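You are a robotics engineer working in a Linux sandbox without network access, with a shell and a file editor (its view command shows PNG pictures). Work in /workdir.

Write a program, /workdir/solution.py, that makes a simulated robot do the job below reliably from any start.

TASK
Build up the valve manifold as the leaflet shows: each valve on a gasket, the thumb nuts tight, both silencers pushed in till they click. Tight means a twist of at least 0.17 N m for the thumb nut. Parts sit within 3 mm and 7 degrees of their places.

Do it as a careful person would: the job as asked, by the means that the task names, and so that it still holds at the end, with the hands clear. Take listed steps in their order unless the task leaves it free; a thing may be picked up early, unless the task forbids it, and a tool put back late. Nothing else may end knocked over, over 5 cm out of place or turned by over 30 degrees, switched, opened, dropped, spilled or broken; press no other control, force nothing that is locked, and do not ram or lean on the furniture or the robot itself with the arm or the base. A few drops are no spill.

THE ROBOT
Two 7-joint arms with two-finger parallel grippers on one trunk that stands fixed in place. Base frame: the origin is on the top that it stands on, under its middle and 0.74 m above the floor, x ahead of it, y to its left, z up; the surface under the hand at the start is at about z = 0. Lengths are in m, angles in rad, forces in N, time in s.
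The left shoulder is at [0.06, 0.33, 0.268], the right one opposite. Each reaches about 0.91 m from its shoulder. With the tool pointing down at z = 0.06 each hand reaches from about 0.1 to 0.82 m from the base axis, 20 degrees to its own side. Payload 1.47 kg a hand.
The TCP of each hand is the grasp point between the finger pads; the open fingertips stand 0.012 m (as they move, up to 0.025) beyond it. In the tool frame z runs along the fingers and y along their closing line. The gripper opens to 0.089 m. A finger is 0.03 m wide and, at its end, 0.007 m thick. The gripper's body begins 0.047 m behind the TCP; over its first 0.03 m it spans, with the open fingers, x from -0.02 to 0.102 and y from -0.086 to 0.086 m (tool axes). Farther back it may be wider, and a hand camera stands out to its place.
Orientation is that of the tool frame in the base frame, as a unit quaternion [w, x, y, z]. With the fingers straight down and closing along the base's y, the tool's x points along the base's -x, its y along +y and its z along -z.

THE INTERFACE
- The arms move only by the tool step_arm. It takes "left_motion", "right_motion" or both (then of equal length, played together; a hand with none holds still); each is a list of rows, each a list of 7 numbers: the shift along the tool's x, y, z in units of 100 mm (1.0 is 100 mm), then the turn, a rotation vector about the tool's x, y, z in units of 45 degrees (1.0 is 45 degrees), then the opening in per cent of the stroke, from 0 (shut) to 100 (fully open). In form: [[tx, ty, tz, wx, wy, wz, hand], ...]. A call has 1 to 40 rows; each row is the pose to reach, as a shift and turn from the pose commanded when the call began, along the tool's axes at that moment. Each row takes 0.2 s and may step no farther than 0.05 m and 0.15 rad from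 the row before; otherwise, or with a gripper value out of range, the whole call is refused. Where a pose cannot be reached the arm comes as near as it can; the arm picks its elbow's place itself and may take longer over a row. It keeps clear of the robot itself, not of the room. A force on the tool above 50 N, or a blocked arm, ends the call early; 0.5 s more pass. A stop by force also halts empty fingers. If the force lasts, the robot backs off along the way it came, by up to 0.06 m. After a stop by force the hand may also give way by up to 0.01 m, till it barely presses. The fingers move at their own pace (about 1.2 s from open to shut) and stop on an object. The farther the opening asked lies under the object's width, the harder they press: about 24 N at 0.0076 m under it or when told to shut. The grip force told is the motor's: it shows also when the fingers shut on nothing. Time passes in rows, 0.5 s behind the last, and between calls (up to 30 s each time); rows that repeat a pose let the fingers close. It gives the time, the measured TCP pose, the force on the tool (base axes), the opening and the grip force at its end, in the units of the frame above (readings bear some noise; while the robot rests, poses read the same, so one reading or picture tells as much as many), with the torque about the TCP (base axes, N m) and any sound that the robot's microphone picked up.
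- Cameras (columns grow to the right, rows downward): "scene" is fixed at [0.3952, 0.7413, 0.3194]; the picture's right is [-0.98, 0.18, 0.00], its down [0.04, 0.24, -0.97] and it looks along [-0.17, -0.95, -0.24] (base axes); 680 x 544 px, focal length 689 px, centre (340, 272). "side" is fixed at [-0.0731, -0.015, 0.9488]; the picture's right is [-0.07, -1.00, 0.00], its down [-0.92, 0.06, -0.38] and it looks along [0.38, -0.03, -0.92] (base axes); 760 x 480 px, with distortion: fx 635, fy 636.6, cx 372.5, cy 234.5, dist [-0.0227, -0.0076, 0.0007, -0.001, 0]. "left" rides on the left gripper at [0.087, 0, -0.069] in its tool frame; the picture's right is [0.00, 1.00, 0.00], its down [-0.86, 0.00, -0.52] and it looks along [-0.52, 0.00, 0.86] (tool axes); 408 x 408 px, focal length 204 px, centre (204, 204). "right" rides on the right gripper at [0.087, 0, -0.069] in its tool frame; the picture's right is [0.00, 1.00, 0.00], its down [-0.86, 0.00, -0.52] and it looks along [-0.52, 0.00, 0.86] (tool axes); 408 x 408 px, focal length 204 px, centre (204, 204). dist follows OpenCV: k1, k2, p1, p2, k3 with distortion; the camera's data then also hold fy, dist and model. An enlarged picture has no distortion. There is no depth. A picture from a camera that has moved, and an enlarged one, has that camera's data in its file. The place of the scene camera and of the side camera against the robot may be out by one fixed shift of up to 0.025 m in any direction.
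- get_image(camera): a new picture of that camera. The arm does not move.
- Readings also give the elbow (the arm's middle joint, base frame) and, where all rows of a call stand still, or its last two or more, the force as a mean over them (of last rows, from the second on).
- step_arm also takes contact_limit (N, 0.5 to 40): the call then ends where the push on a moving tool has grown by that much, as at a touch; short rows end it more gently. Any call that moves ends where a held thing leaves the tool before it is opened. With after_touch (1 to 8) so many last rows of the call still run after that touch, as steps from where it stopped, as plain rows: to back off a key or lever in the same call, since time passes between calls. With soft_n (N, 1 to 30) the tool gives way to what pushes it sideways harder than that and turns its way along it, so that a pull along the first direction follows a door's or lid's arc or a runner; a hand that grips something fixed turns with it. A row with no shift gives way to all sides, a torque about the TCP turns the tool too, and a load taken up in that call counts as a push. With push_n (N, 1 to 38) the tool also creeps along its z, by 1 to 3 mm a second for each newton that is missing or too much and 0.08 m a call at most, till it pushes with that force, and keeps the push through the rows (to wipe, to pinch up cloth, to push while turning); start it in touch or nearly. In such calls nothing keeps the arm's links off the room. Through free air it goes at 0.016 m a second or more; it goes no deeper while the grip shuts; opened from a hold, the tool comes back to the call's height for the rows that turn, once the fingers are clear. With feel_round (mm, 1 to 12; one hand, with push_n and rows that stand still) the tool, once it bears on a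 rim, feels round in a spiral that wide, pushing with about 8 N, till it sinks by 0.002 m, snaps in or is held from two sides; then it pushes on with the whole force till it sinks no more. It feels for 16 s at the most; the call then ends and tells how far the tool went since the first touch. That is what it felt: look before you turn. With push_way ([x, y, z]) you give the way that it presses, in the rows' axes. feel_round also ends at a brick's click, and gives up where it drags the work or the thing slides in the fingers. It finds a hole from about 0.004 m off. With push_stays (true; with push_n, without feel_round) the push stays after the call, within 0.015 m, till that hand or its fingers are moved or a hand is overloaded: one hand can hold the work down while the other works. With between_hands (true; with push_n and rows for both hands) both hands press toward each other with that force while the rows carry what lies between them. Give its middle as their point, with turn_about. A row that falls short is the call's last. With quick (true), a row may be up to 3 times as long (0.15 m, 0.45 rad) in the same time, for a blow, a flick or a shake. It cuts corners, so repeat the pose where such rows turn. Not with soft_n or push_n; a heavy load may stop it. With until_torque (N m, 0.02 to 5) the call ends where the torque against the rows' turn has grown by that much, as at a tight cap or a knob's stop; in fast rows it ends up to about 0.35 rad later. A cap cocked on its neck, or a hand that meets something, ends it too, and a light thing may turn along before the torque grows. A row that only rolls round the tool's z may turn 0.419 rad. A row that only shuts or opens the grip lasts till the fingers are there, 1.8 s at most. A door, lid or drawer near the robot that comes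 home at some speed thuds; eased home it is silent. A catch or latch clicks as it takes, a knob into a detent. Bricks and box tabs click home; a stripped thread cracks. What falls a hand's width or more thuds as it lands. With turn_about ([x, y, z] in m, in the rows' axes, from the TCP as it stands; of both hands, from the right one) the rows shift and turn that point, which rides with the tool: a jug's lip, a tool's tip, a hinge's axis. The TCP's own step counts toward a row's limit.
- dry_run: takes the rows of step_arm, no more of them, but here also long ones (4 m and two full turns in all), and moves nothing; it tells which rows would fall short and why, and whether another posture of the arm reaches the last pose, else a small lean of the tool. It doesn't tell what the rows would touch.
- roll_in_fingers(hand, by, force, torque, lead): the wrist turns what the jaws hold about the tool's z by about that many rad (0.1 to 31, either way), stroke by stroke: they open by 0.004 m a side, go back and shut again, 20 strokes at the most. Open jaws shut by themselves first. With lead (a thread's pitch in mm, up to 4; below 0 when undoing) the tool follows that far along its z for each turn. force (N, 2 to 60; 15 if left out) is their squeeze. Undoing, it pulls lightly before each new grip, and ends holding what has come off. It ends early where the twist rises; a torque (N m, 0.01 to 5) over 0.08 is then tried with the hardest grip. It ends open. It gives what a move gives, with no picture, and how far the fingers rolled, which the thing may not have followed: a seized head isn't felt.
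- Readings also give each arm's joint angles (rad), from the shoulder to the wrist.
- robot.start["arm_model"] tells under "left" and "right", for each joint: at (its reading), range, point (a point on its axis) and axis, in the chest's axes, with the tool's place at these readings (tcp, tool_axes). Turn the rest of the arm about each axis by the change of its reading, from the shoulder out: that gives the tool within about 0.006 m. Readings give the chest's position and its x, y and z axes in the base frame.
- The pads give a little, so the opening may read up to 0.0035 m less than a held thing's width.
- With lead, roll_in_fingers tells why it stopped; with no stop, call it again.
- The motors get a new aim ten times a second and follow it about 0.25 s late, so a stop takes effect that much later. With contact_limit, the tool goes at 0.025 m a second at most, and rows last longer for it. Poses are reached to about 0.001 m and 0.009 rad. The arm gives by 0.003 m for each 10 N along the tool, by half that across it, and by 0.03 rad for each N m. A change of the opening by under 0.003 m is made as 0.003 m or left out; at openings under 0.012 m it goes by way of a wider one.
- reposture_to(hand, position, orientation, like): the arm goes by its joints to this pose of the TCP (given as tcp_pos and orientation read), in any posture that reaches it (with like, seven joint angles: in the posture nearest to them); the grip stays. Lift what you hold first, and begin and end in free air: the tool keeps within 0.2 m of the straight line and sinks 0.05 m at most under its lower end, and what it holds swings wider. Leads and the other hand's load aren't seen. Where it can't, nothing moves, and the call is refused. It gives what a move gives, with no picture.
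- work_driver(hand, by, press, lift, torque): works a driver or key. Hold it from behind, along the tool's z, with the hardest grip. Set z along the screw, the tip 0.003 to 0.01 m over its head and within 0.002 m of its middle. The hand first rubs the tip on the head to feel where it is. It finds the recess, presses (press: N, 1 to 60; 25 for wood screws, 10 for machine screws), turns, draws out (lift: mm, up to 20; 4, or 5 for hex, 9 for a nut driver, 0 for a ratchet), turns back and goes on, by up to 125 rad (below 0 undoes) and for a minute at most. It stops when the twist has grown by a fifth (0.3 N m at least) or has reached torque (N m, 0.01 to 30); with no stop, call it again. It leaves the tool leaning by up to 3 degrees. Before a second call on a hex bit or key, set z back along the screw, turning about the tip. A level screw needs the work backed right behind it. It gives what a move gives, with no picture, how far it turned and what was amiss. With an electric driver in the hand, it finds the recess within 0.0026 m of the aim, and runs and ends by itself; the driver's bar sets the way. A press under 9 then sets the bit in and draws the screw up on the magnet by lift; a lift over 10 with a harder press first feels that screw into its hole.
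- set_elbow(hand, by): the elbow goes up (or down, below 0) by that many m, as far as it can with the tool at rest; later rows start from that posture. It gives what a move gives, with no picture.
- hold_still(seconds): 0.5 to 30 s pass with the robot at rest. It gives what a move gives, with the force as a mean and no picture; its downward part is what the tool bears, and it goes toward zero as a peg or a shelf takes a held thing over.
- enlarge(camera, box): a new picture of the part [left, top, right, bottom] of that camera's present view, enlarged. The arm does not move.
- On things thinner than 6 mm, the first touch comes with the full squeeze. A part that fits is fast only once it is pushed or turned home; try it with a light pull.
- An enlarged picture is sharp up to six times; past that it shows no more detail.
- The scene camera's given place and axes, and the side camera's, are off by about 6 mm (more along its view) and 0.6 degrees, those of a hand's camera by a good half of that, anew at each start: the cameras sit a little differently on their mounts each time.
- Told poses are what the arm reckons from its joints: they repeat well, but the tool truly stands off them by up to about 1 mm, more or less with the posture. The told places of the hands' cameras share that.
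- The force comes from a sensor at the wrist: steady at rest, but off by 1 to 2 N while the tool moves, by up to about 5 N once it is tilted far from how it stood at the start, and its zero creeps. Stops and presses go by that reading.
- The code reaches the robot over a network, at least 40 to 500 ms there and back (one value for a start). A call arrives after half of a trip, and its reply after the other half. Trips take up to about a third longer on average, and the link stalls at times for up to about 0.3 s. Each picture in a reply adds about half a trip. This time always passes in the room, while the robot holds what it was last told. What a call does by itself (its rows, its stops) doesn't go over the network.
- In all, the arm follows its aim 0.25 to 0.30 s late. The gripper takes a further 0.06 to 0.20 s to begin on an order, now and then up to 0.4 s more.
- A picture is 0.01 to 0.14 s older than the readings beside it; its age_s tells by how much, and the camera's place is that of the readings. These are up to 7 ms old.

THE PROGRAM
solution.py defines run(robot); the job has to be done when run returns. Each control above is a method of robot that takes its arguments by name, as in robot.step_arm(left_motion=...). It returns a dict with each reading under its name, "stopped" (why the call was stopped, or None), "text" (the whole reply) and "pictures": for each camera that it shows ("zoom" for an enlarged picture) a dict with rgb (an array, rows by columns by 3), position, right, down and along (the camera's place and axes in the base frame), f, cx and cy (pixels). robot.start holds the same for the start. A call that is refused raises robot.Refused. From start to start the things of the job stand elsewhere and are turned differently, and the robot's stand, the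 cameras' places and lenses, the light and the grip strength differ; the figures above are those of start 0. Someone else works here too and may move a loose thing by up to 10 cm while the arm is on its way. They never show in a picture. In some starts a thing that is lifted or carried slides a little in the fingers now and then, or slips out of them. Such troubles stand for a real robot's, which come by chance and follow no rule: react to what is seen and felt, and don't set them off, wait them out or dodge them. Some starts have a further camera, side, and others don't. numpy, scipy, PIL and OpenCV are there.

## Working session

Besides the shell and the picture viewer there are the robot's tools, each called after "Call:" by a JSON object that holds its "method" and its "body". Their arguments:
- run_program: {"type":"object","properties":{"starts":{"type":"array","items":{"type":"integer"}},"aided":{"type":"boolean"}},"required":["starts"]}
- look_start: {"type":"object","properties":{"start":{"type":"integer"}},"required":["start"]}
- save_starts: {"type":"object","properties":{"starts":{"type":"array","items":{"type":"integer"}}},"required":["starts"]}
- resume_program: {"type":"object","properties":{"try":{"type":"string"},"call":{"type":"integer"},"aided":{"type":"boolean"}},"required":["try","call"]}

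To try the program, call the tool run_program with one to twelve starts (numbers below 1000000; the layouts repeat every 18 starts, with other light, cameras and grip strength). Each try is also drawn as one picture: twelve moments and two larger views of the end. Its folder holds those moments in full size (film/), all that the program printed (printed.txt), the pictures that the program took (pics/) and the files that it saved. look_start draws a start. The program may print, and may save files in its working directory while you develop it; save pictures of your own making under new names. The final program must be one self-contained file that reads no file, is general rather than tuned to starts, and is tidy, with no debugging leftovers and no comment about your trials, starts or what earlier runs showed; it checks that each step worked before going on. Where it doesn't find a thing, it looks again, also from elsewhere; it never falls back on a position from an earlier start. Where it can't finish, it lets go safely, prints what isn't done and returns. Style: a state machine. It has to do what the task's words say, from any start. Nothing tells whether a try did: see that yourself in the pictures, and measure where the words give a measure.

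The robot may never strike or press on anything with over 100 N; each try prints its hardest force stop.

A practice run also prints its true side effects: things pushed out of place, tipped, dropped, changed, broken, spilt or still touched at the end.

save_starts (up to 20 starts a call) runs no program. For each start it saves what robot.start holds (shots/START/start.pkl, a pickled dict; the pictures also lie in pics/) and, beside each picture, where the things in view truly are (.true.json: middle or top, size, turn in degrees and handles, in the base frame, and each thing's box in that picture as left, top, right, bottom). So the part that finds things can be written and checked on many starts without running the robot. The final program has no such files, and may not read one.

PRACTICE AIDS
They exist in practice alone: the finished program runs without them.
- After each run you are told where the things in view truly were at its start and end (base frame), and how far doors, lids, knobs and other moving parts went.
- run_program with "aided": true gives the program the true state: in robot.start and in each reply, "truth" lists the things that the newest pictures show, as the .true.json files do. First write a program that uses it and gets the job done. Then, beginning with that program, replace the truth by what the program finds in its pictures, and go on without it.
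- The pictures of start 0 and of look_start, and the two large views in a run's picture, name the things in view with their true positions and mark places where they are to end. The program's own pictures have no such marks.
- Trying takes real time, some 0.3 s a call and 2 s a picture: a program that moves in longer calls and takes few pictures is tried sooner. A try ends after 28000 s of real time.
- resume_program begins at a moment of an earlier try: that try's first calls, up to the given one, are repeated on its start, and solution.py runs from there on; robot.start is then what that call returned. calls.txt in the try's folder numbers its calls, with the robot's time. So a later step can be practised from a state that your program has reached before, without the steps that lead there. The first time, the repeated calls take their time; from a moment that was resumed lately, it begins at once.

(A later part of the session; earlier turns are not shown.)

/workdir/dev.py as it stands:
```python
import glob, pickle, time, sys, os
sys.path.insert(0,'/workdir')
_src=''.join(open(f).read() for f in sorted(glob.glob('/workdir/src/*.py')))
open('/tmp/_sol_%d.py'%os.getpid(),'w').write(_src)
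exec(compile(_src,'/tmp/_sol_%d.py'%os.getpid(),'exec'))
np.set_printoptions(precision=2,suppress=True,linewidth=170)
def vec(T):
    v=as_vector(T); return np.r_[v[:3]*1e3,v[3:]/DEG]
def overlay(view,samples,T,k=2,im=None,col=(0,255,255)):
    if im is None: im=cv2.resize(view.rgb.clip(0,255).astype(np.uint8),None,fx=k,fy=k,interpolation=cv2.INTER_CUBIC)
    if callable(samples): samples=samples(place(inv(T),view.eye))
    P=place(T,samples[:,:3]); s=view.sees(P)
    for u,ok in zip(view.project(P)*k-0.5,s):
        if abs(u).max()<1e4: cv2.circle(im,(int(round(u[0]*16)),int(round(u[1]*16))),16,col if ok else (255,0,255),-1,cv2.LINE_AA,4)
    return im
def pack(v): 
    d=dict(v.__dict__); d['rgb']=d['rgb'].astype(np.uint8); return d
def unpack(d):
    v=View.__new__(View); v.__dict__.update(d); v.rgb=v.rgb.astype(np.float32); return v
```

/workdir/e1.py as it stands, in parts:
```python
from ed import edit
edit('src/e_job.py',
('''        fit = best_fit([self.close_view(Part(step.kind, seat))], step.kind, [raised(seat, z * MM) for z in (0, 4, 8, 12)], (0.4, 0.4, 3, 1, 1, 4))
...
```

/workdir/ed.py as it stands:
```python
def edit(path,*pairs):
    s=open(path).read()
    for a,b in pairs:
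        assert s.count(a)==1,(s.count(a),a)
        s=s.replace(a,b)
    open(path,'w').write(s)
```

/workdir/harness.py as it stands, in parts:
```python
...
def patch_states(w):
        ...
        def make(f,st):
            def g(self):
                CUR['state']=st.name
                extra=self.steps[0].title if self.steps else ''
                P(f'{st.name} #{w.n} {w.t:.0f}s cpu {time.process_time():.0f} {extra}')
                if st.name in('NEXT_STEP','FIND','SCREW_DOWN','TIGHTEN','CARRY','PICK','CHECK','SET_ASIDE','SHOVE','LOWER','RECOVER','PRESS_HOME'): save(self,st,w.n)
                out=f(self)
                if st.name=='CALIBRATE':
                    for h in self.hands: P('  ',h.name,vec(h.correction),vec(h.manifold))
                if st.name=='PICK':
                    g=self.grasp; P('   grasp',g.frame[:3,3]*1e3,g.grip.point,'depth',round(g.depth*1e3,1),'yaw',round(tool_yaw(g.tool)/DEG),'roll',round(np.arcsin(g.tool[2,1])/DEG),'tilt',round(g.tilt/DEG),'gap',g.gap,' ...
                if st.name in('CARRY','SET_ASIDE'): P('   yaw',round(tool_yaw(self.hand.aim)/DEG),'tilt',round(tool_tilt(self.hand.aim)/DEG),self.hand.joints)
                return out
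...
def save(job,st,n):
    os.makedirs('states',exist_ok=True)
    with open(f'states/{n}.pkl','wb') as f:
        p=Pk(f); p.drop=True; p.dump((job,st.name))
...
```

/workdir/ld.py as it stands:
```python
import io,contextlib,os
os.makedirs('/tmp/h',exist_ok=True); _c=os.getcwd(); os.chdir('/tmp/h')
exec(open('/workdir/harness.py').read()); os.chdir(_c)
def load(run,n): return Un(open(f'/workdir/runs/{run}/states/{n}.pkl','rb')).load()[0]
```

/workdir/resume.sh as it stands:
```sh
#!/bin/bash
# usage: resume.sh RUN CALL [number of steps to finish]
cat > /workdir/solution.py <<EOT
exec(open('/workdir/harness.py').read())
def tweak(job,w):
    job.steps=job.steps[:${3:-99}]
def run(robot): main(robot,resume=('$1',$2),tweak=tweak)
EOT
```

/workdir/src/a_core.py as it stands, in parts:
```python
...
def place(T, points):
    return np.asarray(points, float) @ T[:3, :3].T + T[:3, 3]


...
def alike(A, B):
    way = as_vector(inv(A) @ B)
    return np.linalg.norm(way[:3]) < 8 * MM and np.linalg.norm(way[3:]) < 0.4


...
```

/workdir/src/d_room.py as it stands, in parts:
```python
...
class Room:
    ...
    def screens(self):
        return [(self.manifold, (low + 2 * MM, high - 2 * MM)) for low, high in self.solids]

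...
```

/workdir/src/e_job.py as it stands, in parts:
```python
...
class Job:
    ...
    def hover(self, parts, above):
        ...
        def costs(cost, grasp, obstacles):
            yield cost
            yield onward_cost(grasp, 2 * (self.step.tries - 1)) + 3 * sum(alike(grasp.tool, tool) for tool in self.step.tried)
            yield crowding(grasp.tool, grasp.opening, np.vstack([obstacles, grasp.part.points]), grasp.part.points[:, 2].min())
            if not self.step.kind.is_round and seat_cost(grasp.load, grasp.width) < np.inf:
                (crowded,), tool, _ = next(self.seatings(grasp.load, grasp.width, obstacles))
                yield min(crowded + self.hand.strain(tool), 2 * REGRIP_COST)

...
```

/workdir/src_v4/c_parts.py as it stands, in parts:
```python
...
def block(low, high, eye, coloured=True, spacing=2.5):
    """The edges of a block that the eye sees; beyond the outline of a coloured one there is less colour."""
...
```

```bash
cd /workdir && python - <<'EOF'
from ed import edit
edit('harness.py',("if st.name=='PICK':","if st.name=='PICK' and self.hand.load:"))
EOF
grep -v truth runs/030_start43/o.txt | cut -c1-200 | head -50; ls runs/030_start43/states | sort -n | tr '\n' ' '
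```

```text
FIND #706 0s cpu 1 thumb nut on station 3
   stock v0 strewn=False 3.1s sil[308,-263,13]0.98 sil[332,-302,13]0.97 sil[348,-148,12]0.66 sil-X[318,-159,13]0.63 grey yellow
   stock v0 strewn=True 5.0s thu[316,-293,17]0.73 thu[305,-268,17]0.68 thu[301,-245,17]0.67 thu-X[326,-160,18]0.66 grey yellow
   fit study v2 share 0.44 moved [   6.65   -5.64   17.3  -149.19   -9.76   32.37] at [ 323.42 -287.96   10.48] up [-0.91 -0.02  0.42]
   study -> False
   fit study v4 share 0.44 moved [  6.07   8.82  22.04 170.07  -1.81 -40.84] at [ 314.52 -256.67   11.36] up [-0.9   0.    0.44]
   study -> False
   fit study v6 share 0.43 moved [  4.1    3.26  -2.34   9.57 -18.5   -3.81] at [ 313.84 -245.01   13.18] up [-0.94 -0.03  0.34]
   study -> False
   stock v7 strewn=False 4.8s sil[259,-85,12]0.85 sil[286,-65,64]0.80 sil[258,-21,13]0.72 sil[304,-254,12]0.71 thu[260,6,18]0.67 thu-X[304,-50,93]0.63 grey yellow
   stock v7 strewn=True 7.9s thu[286,-66,46]0.83 thu[264,-69,47]0.77 thu[259,-90,17]0.76 thu-X[301,-46,91]0.74 thu[302,-247,16]0.72 grey yellow
   fit study v9 share 0.81 moved [-0.34 -0.43 -0.3  -2.02  0.77  0.  ] at [286.35 -76.52  46.13] up [-1.   -0.    0.05]
   study -> True
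PICK #756 1199s cpu 36 thumb nut on station 3
   #763 1216s {'contact_limit': 5} 20 | row 10: TOUCH | [286.9 -68.8  97.7] F [1.8, -1.2, -1.0] T [0.2, 0.25, 0.16] w 0.034 0.1 q7 -2.018
PRINT PICK: the fingers met something on their way down to the thumb nut
RECOVER #763 1216s cpu 36 thumb nut on station 3
CHECK #766 1219s cpu 36 thumb nut on station 3
   fit check v11 share 0.26 moved [ 0.04 -0.02 12.11  0.07 -0.17 -0.  ] at [302.25 -90.19  77.29] up [ 0. -0.  1.]
FIND #772 1224s cpu 37 thumb nut on station 3
   fit study v13 share 0.85 moved [-0.52  0.05 -0.19 -0.41  0.36  0.  ] at [286.31 -76.74  46.63] up [-1.   -0.    0.04]
   study -> True
PICK #782 1238s cpu 43 thumb nut on station 3
   #789 1255s {'contact_limit': 5} 21 | row 11: TOUCH | [286.5 -68.6  97.9] F [2.4, -2.2, -1.1] T [0.26, 0.23, 0.12] w 0.0344 0.1 q7 -2.018
PRINT PICK: the fingers met something on their way down to the thumb nut
RECOVER #789 1255s cpu 43 thumb nut on station 3
CHECK #796 1262s cpu 44 thumb nut on station 3
   fit check v15 share 0.25 moved [-0.02 -0.05 11.94 -0.12 -0.09  0.  ] at [302.19 -90.22  77.12] up [ 0. -0.  1.]
FIND #802 1268s cpu 45 thumb nut on station 3
   fit study v17 share 0.80 moved [ 0.04 -0.07 -0.05  0.82  1.2   0.1 ] at [286.38 -76.78  46.6 ] up [-1.   -0.    0.02]
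   study -> True
PICK #812 1282s cpu 50 thumb nut on station 3
Traceback (most recent call last):
  File "<string>", line 112, in main
  File "/tmp/_sol_7073.py", line 1310, in run
    state = getattr(self, state.name.lower())()
  File "<string>", line 87, in g
AttributeError: 'NoneType' object has no attribute 'pose'

END 1282.5 135.90552949905396
706.pkl 756.pkl 763.pkl 766.pkl 772.pkl 782.pkl 789.pkl 796.pkl 802.pkl 812.pkl 
```

```bash
cd /workdir && python - <<'EOF'
from ed import edit
edit('src/e_job.py',("+ 3 * sum(alike(grasp.tool, tool)","+ 8 * sum(alike(grasp.tool, tool)"))
EOF
./resume.sh 030_start43 812 1
```

```text
(no output)
```

Call:
{"method": "resume_program", "body": {"try": "030_start43", "call": 812, "aided": true}}

```text
start 43: the program ran to its end; ended at 2893 s after 895 calls; force stops 0; side effects: vm nut on the floor; picture: runs/031_start43/film.png
truly, at the start (base frame, m): valve gasket middle [0.268, 0.276, 0.019], turned -90.0 degrees; solenoid valve middle [0.367, 0.168, 0.019], turned -90.0 degrees; valve gasket middle [0.268, 0.222, 0.019], turned -90.0 degrees; solenoid valve middle [0.367, 0.276, 0.019], turned -90.0 degrees; valve gasket middle [0.268, 0.168, 0.019], turned -90.0 degrees; solenoid valve middle [0.367, 0.222, 0.019], turned -90.0 degrees; thumb nut middle [0.256, -0.259, 0.013], turned 54.0 degrees; thumb nut middle [0.268, -0.302, 0.013], turned 90.0 degrees; thumb nut middle [0.268, -0.356, 0.013], turned 90.0 degrees; silencer middle [0.306, -0.259, 0.013], turned 114.0 degrees; silencer middle [0.328, -0.301, 0.013], turned 159.0 degrees; yellow parts tray middle [0.303, -0.302, 0.011], turned -90.0 degrees; leaflet middle [0.538, -0.04, 0.133], turned -90.0 degrees; valve manifold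 middle [0.303, -0.04, 0.038], turned -90.0 degrees; folded blue t-shirt middle [0.553, -0.533, 0.031], turned -89.0 degrees; blue t-shirt middle [0.302, -0.569, 0.04], its own corners (two of the hem, then the upper outer ends) [[0.347, -0.628, 0.006], [0.298, -0.592, 0.005], [0.309, -0.47, 0.005], [0.385, -0.608, 0.005]], the middle of its top edge [0.295, -0.544, 0.061], 17% lying open
truly, at the end (base frame, m): valve gasket middle [0.302, -0.091, 0.035], turned -91.0 degrees; solenoid valve middle [0.312, 0.01, 0.05], turned -90.0 degrees; solenoid valve middle [0.312, -0.04, 0.05], turned -91.0 degrees; solenoid valve middle [0.313, -0.091, 0.05], turned -90.0 degrees; thumb nut middle [-0.386, -0.074, -0.728], turned 1.0 degrees; thumb nut middle [0.302, -0.04, 0.072], turned 116.0 degrees; thumb nut middle [0.302, 0.01, 0.072], turned 27.0 degrees; silencer middle [0.307, -0.259, 0.013], turned 15.0 degrees; silencer middle [0.328, -0.3, 0.013], turned 66.0 degrees; orange t-shirt middle [0.302, 0.491, 0.04], its own corners (two of the hem, then the upper outer ends) [[0.346, 0.432, 0.006], [0.298, 0.468, 0.005], [0.308, 0.59, 0.005], [0.385, 0.452, 0.005]], the middle of its top edge [0.295, 0.516, 0.061], 17% lying open; blue t-shirt middle [0.302, -0.569, 0.04], its own corners (two of the hem, then the upper outer ends) [[0.347, -0.628, 0.006], [0.298, -0.592, 0.005], [0.309, -0.47, 0.005], [0.385, -0.608, 0.005]], the middle of its top edge [0.295, -0.544, 0.061], 17% lying open; shirt basket middle [0.3, 0.495, 0.025], turned -90.0 degrees; shirt basket middle [0.3, -0.565, 0.025], turned -90.0 degrees; yellow parts tray middle [0.303, -0.302, 0.011], turned -90.0 degrees; grey valve tray middle [0.323, 0.222, 0.009], turned -90.0 degrees; folded blue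 t-shirt middle [0.553, -0.533, 0.031], turned -89.0 degrees
SHOVE: the fingers met something on their way down beside the thumb nut
PICK: the fingers met something on their way down to the thumb nut
PICK: the fingers met something on their way down to the thumb nut
SHOVE: the right arm reaches none of the poses that would do
PICK: the fingers met something on their way down to the thumb nut
PICK: the fingers met something on their way down to the thumb nut
SHOVE: the right arm reaches none of the poses that would do
PICK: the fingers met something on their way down to the thumb nut
PICK: the fingers met something on their way down to the thumb nut
FIND: the right hand fell short of its pose
RECOVER: the right hand fell short of its pose
Not done: thumb nut on station 3
```

```bash
cd /workdir && cut -c1-200 runs/031_start43/o.txt | head -90; ls runs/031_start43/film
```

```text
PICK #812 0s cpu 1 thumb nut on station 3
SHOVE #812 0s cpu 1 thumb nut on station 3
   #818 1304s {'contact_limit': 5} 33 | None | [317.9 -90.7  76.7] F [0.3, 0.1, -0.4] T [-0.03, 0.04, -0.01] w 0.0384 0.2 q7 0.74
   #819 1308s {'contact_limit': 8} 18 | None | [248.2 -90.8  76.8] F [1.1, 0.1, -1.8] T [-0.01, 0.18, 0.0] w 0.0384 0.0 q7 0.855 heard=thud
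   #820 1309s {'contact_limit': 8} 2 | None | [251.1 -90.5  76.6] F [0.7, 0.2, -1.3] T [-0.04, 0.1, -0.01] w 0.0384 0.0 q7 0.852 heard=thud
FIND #821 1310s cpu 5 thumb nut on station 3
   stock v0 strewn=False 4.1s sil[254,-48,35]0.77 sil[262,-6,13]0.73 thu-X[292,-41,91]0.72 sil[261,-75,12]0.66 grey yellow
   stock v0 strewn=True 6.7s thu-X[292,-40,91]0.75 thu-X[263,-45,17]0.73 thu[270,6,77]0.71 thu[262,7,22]0.70 thu[262,-87,16]0.68 grey yellow
   fit study v2 share 0.55 moved [ -9.69   2.28  20.56 155.91  37.76  33.54] at [259.52 -87.36  30.67] up [-0.37  0.   -0.93]
   study -> False
   fit study v4 share 0.51 moved [ 12.07   7.97 -13.14 -11.04  -7.97  40.67] at [272.97  10.72  50.11] up [-0.37  0.03  0.93]
   study -> False
   fit study v6 share 0.54 moved [ 0.79 -0.12  1.25 -0.34 -0.75  0.  ] at [259.31   0.4   27.02] up [-0.74 -0.08 -0.66]
   study -> False
   stock v7 strewn=False 3.8s sil[307,-263,13]0.99 sil[332,-302,13]0.97 sil-X[317,-158,11]0.69 sil[348,-148,13]0.67 grey yellow
   stock v7 strewn=True 5.5s thu[314,-295,15]0.72 thu-X[323,-159,17]0.72 thu[301,-247,17]0.69 thu[307,-268,17]0.65 grey yellow
   truth ('silencer', [0.328, -0.3, 0.013], 66.0, 90)
   truth ('silencer', [0.328, -0.3, 0.013], 66.0, 90)
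   fit study v9 share 0.43 moved [ 11.09  -3.76   4.65 -23.8  -39.42   7.45] at [ 314.24 -301.83    4.38] up [-0.77 -0.02  0.64]
   study -> False
   truth ('silencer', [0.307, -0.259, 0.013], 15.0, 90)
   truth ('silencer', [0.307, -0.259, 0.013], 15.0, 90)
   fit study v11 share 0.50 moved [ 0.65 -0.05  0.04 -0.18 -0.05 -0.  ] at [ 316.29 -265.13   16.06] up [-1.   -0.   -0.01]
   study -> False
   truth ('silencer', [0.307, -0.259, 0.013], 15.0, 90)
   truth ('silencer', [0.307, -0.259, 0.013], 15.0, 90)
   fit study v13 share 0.42 moved [  7.11   0.67  17.65 167.34  -5.03 -36.66] at [ 293.84 -248.31    9.87] up [-0.91  0.03  0.42]
   study -> False
   stock v14 strewn=False 4.7s sil[259,-85,13]0.81 sil[256,-3,13]0.77 thu[304,-246,15]0.76 thu[327,-91,73]0.72 thu[258,-43,19]0.68 thu-X[302,-44,91]0.64 grey yellow
   truth ('silencer', [0.307, -0.259, 0.013], 15.0, 90)
   fit inspect v15 share 0.53 moved [ 0.02  0.21  0.21 -0.12  0.01  0.  ] at [ 303.58 -245.95    5.05] up [ 0. -0.  1.]
   truth ('silencer', [0.307, -0.259, 0.013], 15.0, 90)
   truth ('silencer', [0.307, -0.259, 0.013], 15.0, 90)
   fit study v17 share 0.46 moved [-0.32  0.65  0.51  0.9   1.21 -0.  ] at [ 303.25 -245.51    5.35] up [-0.02  0.02  1.  ]
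   study -> False
   stock v17 strewn=True 8.0s thu[259,-93,17]0.77 thu-X[302,-47,93]0.74 thu[302,-247,15]0.74 thu[260,-48,17]0.67 thu[327,-92,75]0.67 thu[259,2,17]0.66 grey yellow
   fit study v19 share 0.60 moved [ 1.24  0.17 -0.28 -0.3   1.53  0.  ] at [248.6  -93.32  16.36] up [-0.99  0.   -0.13]
   study -> True
PICK #921 1493s cpu 63 thumb nut on station 3
SHOVE #921 1493s cpu 63 thumb nut on station 3
   #927 1517s {'contact_limit': 5} 33 | row 33: TOUCH | [ 234.6 -125.2   49.2] F [0.6, 0.1, -1.1] T [-0.05, 0.11, 0.0] w 0.0376 0.0 q7 -0.703
PRINT SHOVE: the fingers met something on their way down beside the thumb nut
RECOVER #927 1517s cpu 68 thumb nut on station 3
CHECK #934 1525s cpu 68 thumb nut on station 3
   truth ('solenoid valve', [0.314, -0.09, 0.05], -90.0, 0)
   fit check v21 share 0.29 moved [-0.05 -0.   11.3   0.06 -0.03  0.  ] at [302.15 -90.17  76.49] up [-0. -0.  1.]
FIND #940 1530s cpu 69 thumb nut on station 3
   fit study v23 share 0.56 moved [-13.62   8.36   8.13  46.48  37.53  24.51] at [258.32 -84.89  28.86] up [-0.67  0.01 -0.74]
   study -> False
   stock v24 strewn=False 4.1s sil[259,-49,34]0.86 sil[260,-15,14]0.81 sil[258,-85,36]0.80 thu-X[296,-44,92]0.72 thu-X[297,3,90]0.69 grey yellow
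   stock v24 strewn=True 5.5s thu-X[294,-44,92]0.78 thu[260,11,19]0.74 thu-X[298,3,90]0.70 thu[275,5,75]0.70 thu[261,-44,15]0.70 thu[257,-20,18]0.67 grey yellow
   fit study v26 share 0.57 moved [-2.4   1.22  3.13 40.27 17.   65.4 ] at [259.7  -47.23  21.27] up [-0.36  0.09 -0.93]
   study -> False
   fit study v28 share 0.46 moved [   6.05    0.36   22.75 -177.68   -0.09    4.34] at [269.54 -18.85  12.31] up [-1.   -0.    0.01]
   study -> False
   fit study v30 share 0.58 moved [-3.25  8.99 11.1  87.93 57.65 48.72] at [259.92   1.71  21.93] up [-0.39 -0.09 -0.92]
   study -> False
   truth ('thumb nut', [0.303, 0.01, 0.072], 28.0, 0)
   truth ('thumb nut', [0.303, 0.01, 0.072], 28.0, 0)
   fit study v32 share 0.54 moved [  2.45   5.97 -16.55   2.23 -11.81  -0.58] at [278.16  14.14  49.63] up [-0.23 -0.06  0.97]
   study -> False
   stock v33 strewn=False 3.1s sil[308,-263,13]0.98 sil[332,-302,13]0.97 sil-X[319,-158,13]0.71 sil[301,-175,13]0.63 grey yellow
   stock v33 strewn=True 4.3s thu[316,-293,16]0.76 thu-X[320,-160,19]0.72 thu[308,-170,18]0.69 thu[288,-170,19]0.61 grey yellow
   truth ('silencer', [0.328, -0.3, 0.013], 66.0, 90)
   truth ('silencer', [0.328, -0.3, 0.013], 66.0, 90)
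   fit study v35 share 0.51 moved [  11.83   -3.09   11.19 -124.39  -16.6    90.25] at [ 318.87 -292.92    4.1 ] up [-0.31  0.1   0.95]
   study -> False
   fit study v37 share 0.46 moved [-9.7  -8.25  5.03 -0.62 25.74 -3.5 ] at [ 316.92 -177.85   24.32] up [-1.    0.   -0.04]
   study -> False
   fit study v39 share 0.53 moved [ 11.33 -10.65  -0.45  -8.01 -12.84  -2.43] at [ 280.   -154.76   11.73] up [-0.99 -0.   -0.12]
   study -> False
   stock v40 strewn=False 3.5s sil[307,-265,13]0.85 sil[259,-85,13]0.79 sil[260,-48,35]0.72 thu[258,3,17]0.67 sil[260,-22,14]0.67 thu-X[302,-45,93]0.62 grey yellow
   stock v40 strewn=True 6.7s thu[259,7,17]0.80 thu[303,-244,19]0.75 thu-X[301,-47,90]0.73 thu[264,-55,47]0.72 thu[323,-89,74]0.66 grey yellow
   truth ('solenoid valve', [0.314, -0.09, 0.05], -90.0, 0)
   truth ('solenoid valve', [0.314, -0.09, 0.05], -90.0, 0)
   fit study v42 share 0.51 moved [  6.88  -0.02  14.75   0.86 -28.48  -0.73] at [327.35 -88.84  67.32] up [-0.75  0.01 -0.66]
   study -> False
   fit study v44 share 0.52 moved [ 21.58  -6.35  13.37 116.14  32.78  77.78] at [259.17 -48.81  25.77] up [-0.32  0.05 -0.95]
   study -> False
   fit study v46 share 0.58 moved [-0.54  0.02 -0.25 -0.85  1.12 -0.  ] at [248.62   7.04  18.06] up [-0.99  0.   -0.12]
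   study -> True
PICK #1065 1756s cpu 129 thumb nut on station 3
   #1072 1771s {'contact_limit': 5} 21 | row 15: TOUCH | [261.    8.2  57. ] F [0.2, 0.7, -1.0] T [-0.08, 0.1, -0.04] w 0.0344 0.1 q7 1.454
PRINT PICK: the fingers met something on their way down to the thumb nut
RECOVER #1072 1771s cpu 129 thumb nut on station 3
CHECK #1079 1780s cpu 129 thumb nut on station 3
   truth ('solenoid valve', [0.314, -0.09, 0.05], -90.0, 0)
   fit check v48 share 0.23 moved [-0.04 -0.05 12.17  0.01 -0.02  0.  ] at [302.17 -90.22  77.35] up [-0. -0.  1.]
FIND #1085 1785s cpu 130 thumb nut on station 3
   fit study v50 share 0.58 moved [-1.68 -3.21 11.74 -0.56 74.83  1.95] at [260.53   4.04  18.32] up [-0.14  0.03 -0.99]
00_1107s.png
01_1230s.png
02_1296s.png
03_1438s.png
04_1599s.png
05_1773s.png
06_1866s.png
07_2075s.png
08_2305s.png
09_2559s.png
10_2699s.png
11_2893s.png
```

View /workdir/runs/031_start43/film.png

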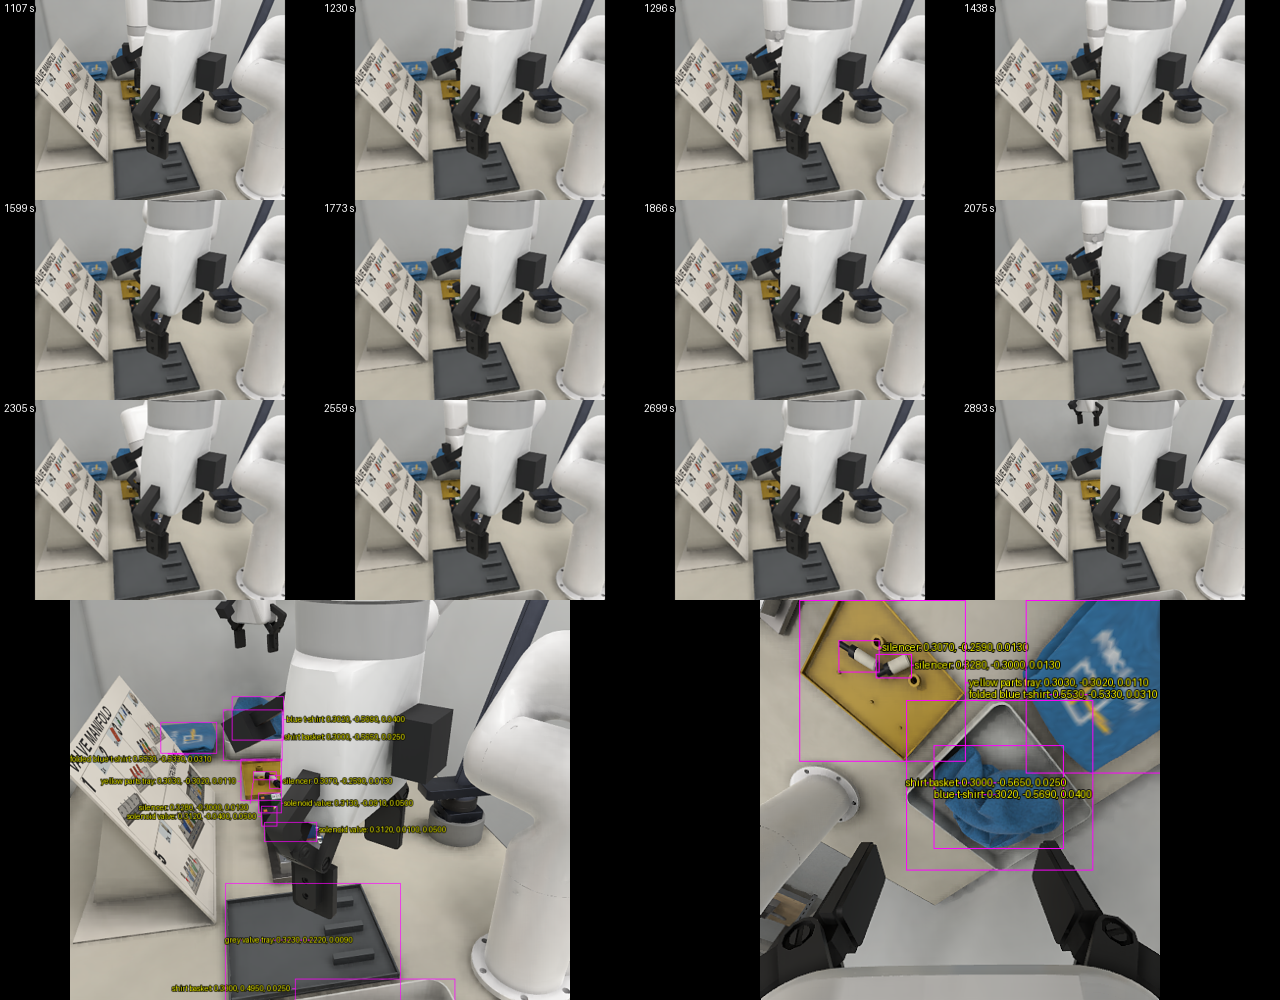

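```bash
cd /workdir && tail -32 runs/031_start43/o.txt | cut -c1-220; cat > t_fit.py <<'EOF'
from ld import *
from PIL import Image
job=load('031_start43',921); M=job.hand.manifold
L=pickle.load(open('runs/031_start43/log.pkl','rb'))
ims=[]
for i in (18,19,45,46,25,26):
    v=unpack(L[i]['view']); k=500/v.rgb.shape[1]
    v.screens=v.screens[:9]
    s=np.vstack([block((-50,st-15,-21),(-36,st+15,-7),place(inv(M),v.eye)) for st in STATIONS])
    ims.append(overlay(v,s,M,k)[:500,:500])
Image.fromarray(np.vstack([np.hstack(ims[:3]),np.hstack(ims[3:])])).save('v/fit.png')
EOF
python t_fit.py
```

```text
PICK #1615 2762s cpu 395 thumb nut on station 3
   #1622 2782s {'contact_limit': 5} 21 | row 16: TOUCH | [254.6 -39.2  53.7] F [1.6, 0.7, -1.2] T [-0.1, 0.3, 0.06] w 0.0344 0.0 q7 -2.428
PRINT PICK: the fingers met something on their way down to the thumb nut
RECOVER #1622 2782s cpu 395 thumb nut on station 3
CHECK #1629 2790s cpu 396 thumb nut on station 3
   truth ('solenoid valve', [0.314, -0.09, 0.05], -90.0, 0)
   fit check v147 share 0.26 moved [-0.04 -0.04  3.88 -0.   -0.05  0.  ] at [302.16 -90.23  69.07] up [ 0. -0.  1.]
FIND #1635 2796s cpu 397 thumb nut on station 3
   fit study v149 share 0.70 moved [-0.41 -0.34 -0.39 -1.38  1.59  0.  ] at [268.81 -39.38  16.09] up [-1.   -0.    0.06]
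   study -> True
PICK #1645 2809s cpu 401 thumb nut on station 3
   #1652 2825s {'contact_limit': 5} 21 | row 14: TOUCH | [252.9 -39.1  55.5] F [0.7, 0.7, -0.5] T [-0.09, 0.12, -0.02] w 0.0288 0.0 q7 1.428
PRINT PICK: the fingers met something on their way down to the thumb nut
RECOVER #1652 2825s cpu 401 thumb nut on station 3
CHECK #1659 2834s cpu 401 thumb nut on station 3
   truth ('solenoid valve', [0.314, -0.09, 0.05], -90.0, 0)
   fit check v151 share 0.25 moved [-0.06 -0.07  7.92  0.05  0.03  0.  ] at [302.14 -90.25  73.1 ] up [-0. -0.  1.]
FIND #1665 2839s cpu 403 thumb nut on station 3
   fit study v153 share 0.56 moved [  4.05  10.45   8.3  101.16  33.27  34.68] at [260.35 -49.86  12.47] up [-0.74 -0.03 -0.67]
   study -> False
PRINT FIND: the right hand fell short of its pose
RECOVER #1679 2865s cpu 405 thumb nut on station 3
PRINT RECOVER: the right hand fell short of its pose
RECOVER #1682 2868s cpu 405 thumb nut on station 3
CHECK #1689 2875s cpu 405 thumb nut on station 3
   fit follow_manifold v154 share 0.66 moved [-1.5  -0.69 -0.    0.    0.   -0.15] at [300.68 -40.97  34.06] up [-0. -0.  1.]
   truth ('solenoid valve', [0.313, -0.091, 0.05], -90.0, 0)
   fit check v156 share 0.25 moved [-0.06 -0.1   8.    0.16 -0.04 -0.  ] at [300.52 -90.97  73.18] up [0. 0. 1.]
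FIND #1700 2884s cpu 408 thumb nut on station 3
FINISH #1700 2884s cpu 408 thumb nut on station 3
PRINT Not done: thumb nut on station 3
END 2892.9 1196.7919585704803
```

View /workdir/v/fit.png

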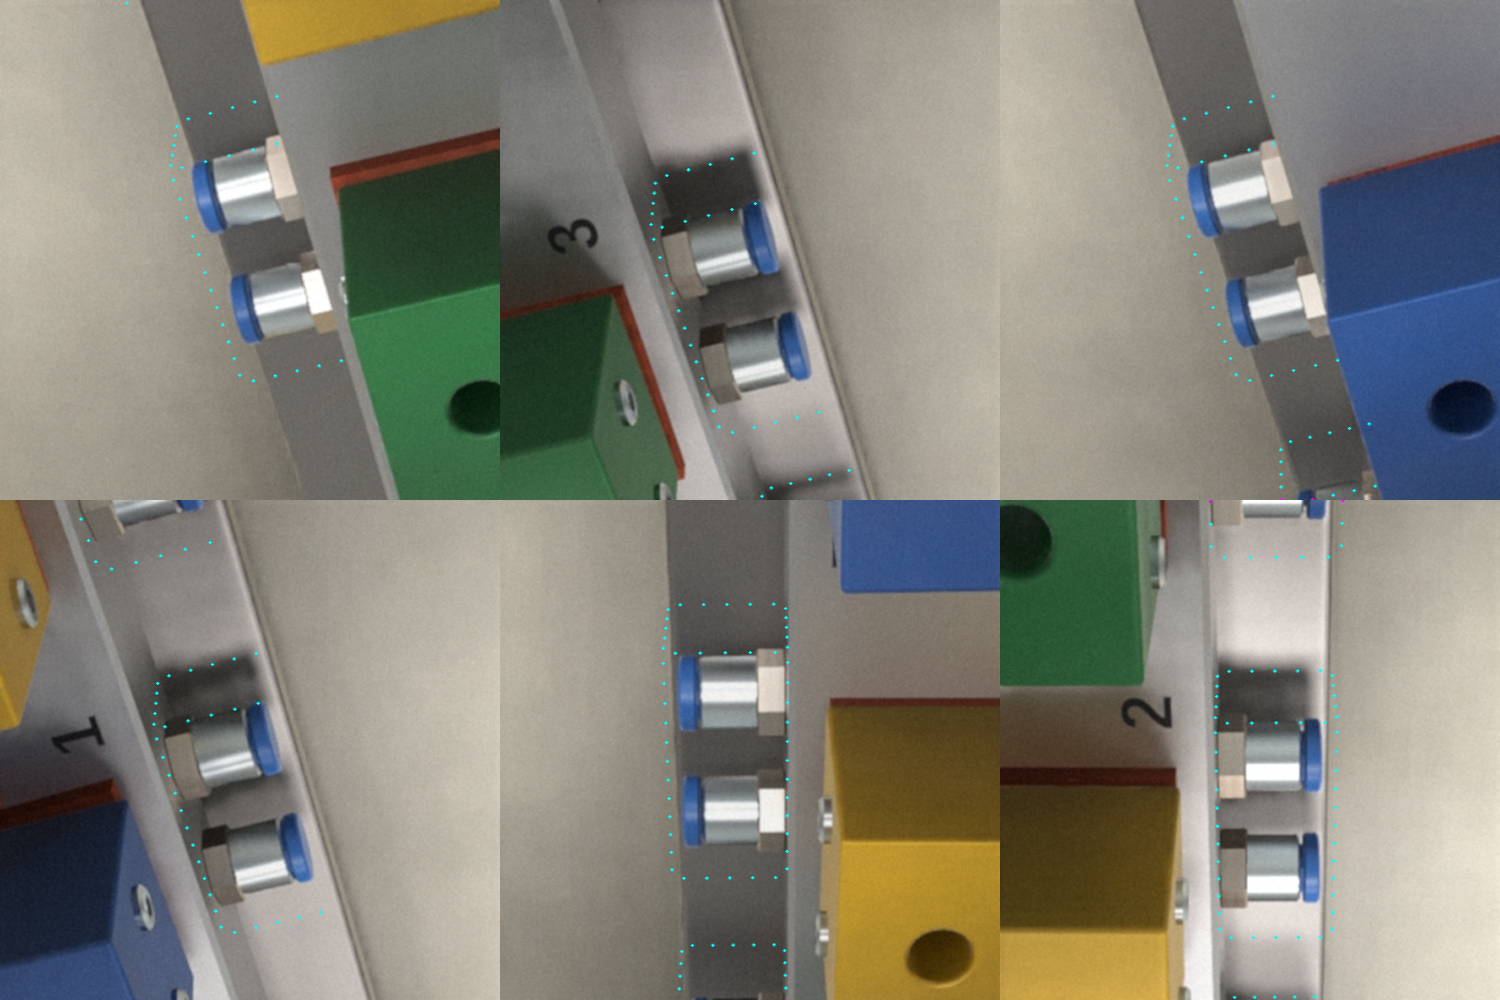

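```bash
cd /workdir && python - <<'EOF'
import pickle,numpy as np
E=pickle.load(open('runs/031_start43/elbow.pkl','rb'))
for e in E:
    if 1664<e[0]<1690: print(e)
EOF
grep -nE "^ *(167[3-9]|168[0-2])" runs/031_start43/calls.txt | cut -c1-300
```

```text
(1666, 'right', [0.3122, -0.0399, 0.1644], [0.0548, -0.334, 0.5661], [0.836, -0.201, 0.019, 2.449, 0.003, 0.894, -2.023], 'FIND')
(1667, 'right', [0.2583, -0.0398, 0.1121], [0.053, -0.335, 0.566], [0.925, -0.202, 0.047, 2.625, 0.014, 0.723, -0.347], 'FIND')
(1669, 'right', [0.2592, -0.0391, 0.1119], [0.053, -0.335, 0.566], [0.925, -0.206, 0.045, 2.63, 0.019, 0.712, -0.354], 'FIND')
(1671, 'right', [0.2592, -0.0391, 0.1119], [0.053, -0.335, 0.566], [0.925, -0.206, 0.045, 2.63, 0.019, 0.712, -0.354], 'FIND')
(1672, 'right', [0.2592, -0.0395, 0.1118], [0.051, -0.3332, 0.5659], [0.885, -0.202, 0.087, 2.627, 0.024, 0.717, 2.787], 'FIND')
(1674, 'right', [0.2591, -0.0393, 0.1117], [0.051, -0.3332, 0.5659], [0.885, -0.202, 0.089, 2.625, 0.024, 0.717, 2.787], 'FIND')
(1676, 'right', [0.2586, -0.039, 0.1379], [0.04, -0.347, 0.565], [0.881, -0.265, 0.093, 2.595, 0.03, 0.808, 2.782], 'FIND')
(1677, 'right', [0.2742, -0.067, 0.1421], [0.021, -0.3619, 0.5611], [0.677, -0.347, -0.009, 2.702, 0.607, 0.82, -1.854], 'FIND')
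(1679, 'right', [0.2822, -0.0631, 0.0777], [0.0679, -0.324, 0.5661], [0.74, -0.143, -0.023, 2.731, 0.82, 0.59, -2.086], 'FIND')
(1680, 'right', [0.2822, -0.0631, 0.0777], [0.0679, -0.324, 0.5661], [0.74, -0.143, -0.023, 2.731, 0.82, 0.59, -2.086], 'RECOVER')
(1681, 'right', [0.2822, -0.0632, 0.0777], [0.0679, -0.324, 0.5661], [0.74, -0.143, -0.023, 2.733, 0.82, 0.59, -2.086], 'RECOVER')
(1682, 'right', [0.2765, -0.0664, 0.1089], [0.045, -0.3439, 0.5651], [0.703, -0.248, -0.017, 2.721, 0.682, 0.716, -1.939], 'RECOVER')
(1683, 'right', [0.2767, -0.0663, 0.1092], [0.045, -0.3439, 0.5651], [0.703, -0.248, -0.019, 2.719, 0.682, 0.717, -1.941], 'RECOVER')
(1684, 'right', [0.2767, -0.0663, 0.1092], [0.045, -0.3439, 0.5651], [0.703, -0.248, -0.019, 2.719, 0.682, 0.717, -1.941], 'RECOVER')
(1685, 'right', [0.2766, -0.0667, 0.1495], [0.0182, -0.3639, 0.561], [0.672, -0.36, -0.01, 2.688, 0.592, 0.841, -1.838], 'RECOVER')
(1686, 'right', [0.2766, -0.0667, 0.1491], [0.0189, -0.364, 0.561], [0.672, -0.358, -0.012, 2.686, 0.592, 0.843, -1.84], 'RECOVER')
(1687, 'right', [0.3196, -0.4401, 0.2802], [-0.0741, -0.274, 0.5281], [-0.398, -0.688, -0.002, 2.484, -0.002, 1.344, -1.187], 'RECOVER')
(1689, 'right', [0.3207, -0.4403, 0.2799], [-0.0741, -0.274, 0.5281], [-0.398, -0.686, -0.002, 2.482, -0.002, 1.342, -1.185], 'RECOVER')
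1673:1673 2852.0 s dry_run
1674:1674 2853.3 s step_arm
1675:1675 2853.5 s enlarge
1676:1676 2856.9 s step_arm
1677:1677 2863.0 s reposture_to
1678:1678 2863.1 s dry_run
1679:1679 2864.6 s step_arm
1680:1680 2865.6 s step_arm
1681:1681 2866.5 s step_arm
1682:1682 2867.6 s step_arm
```

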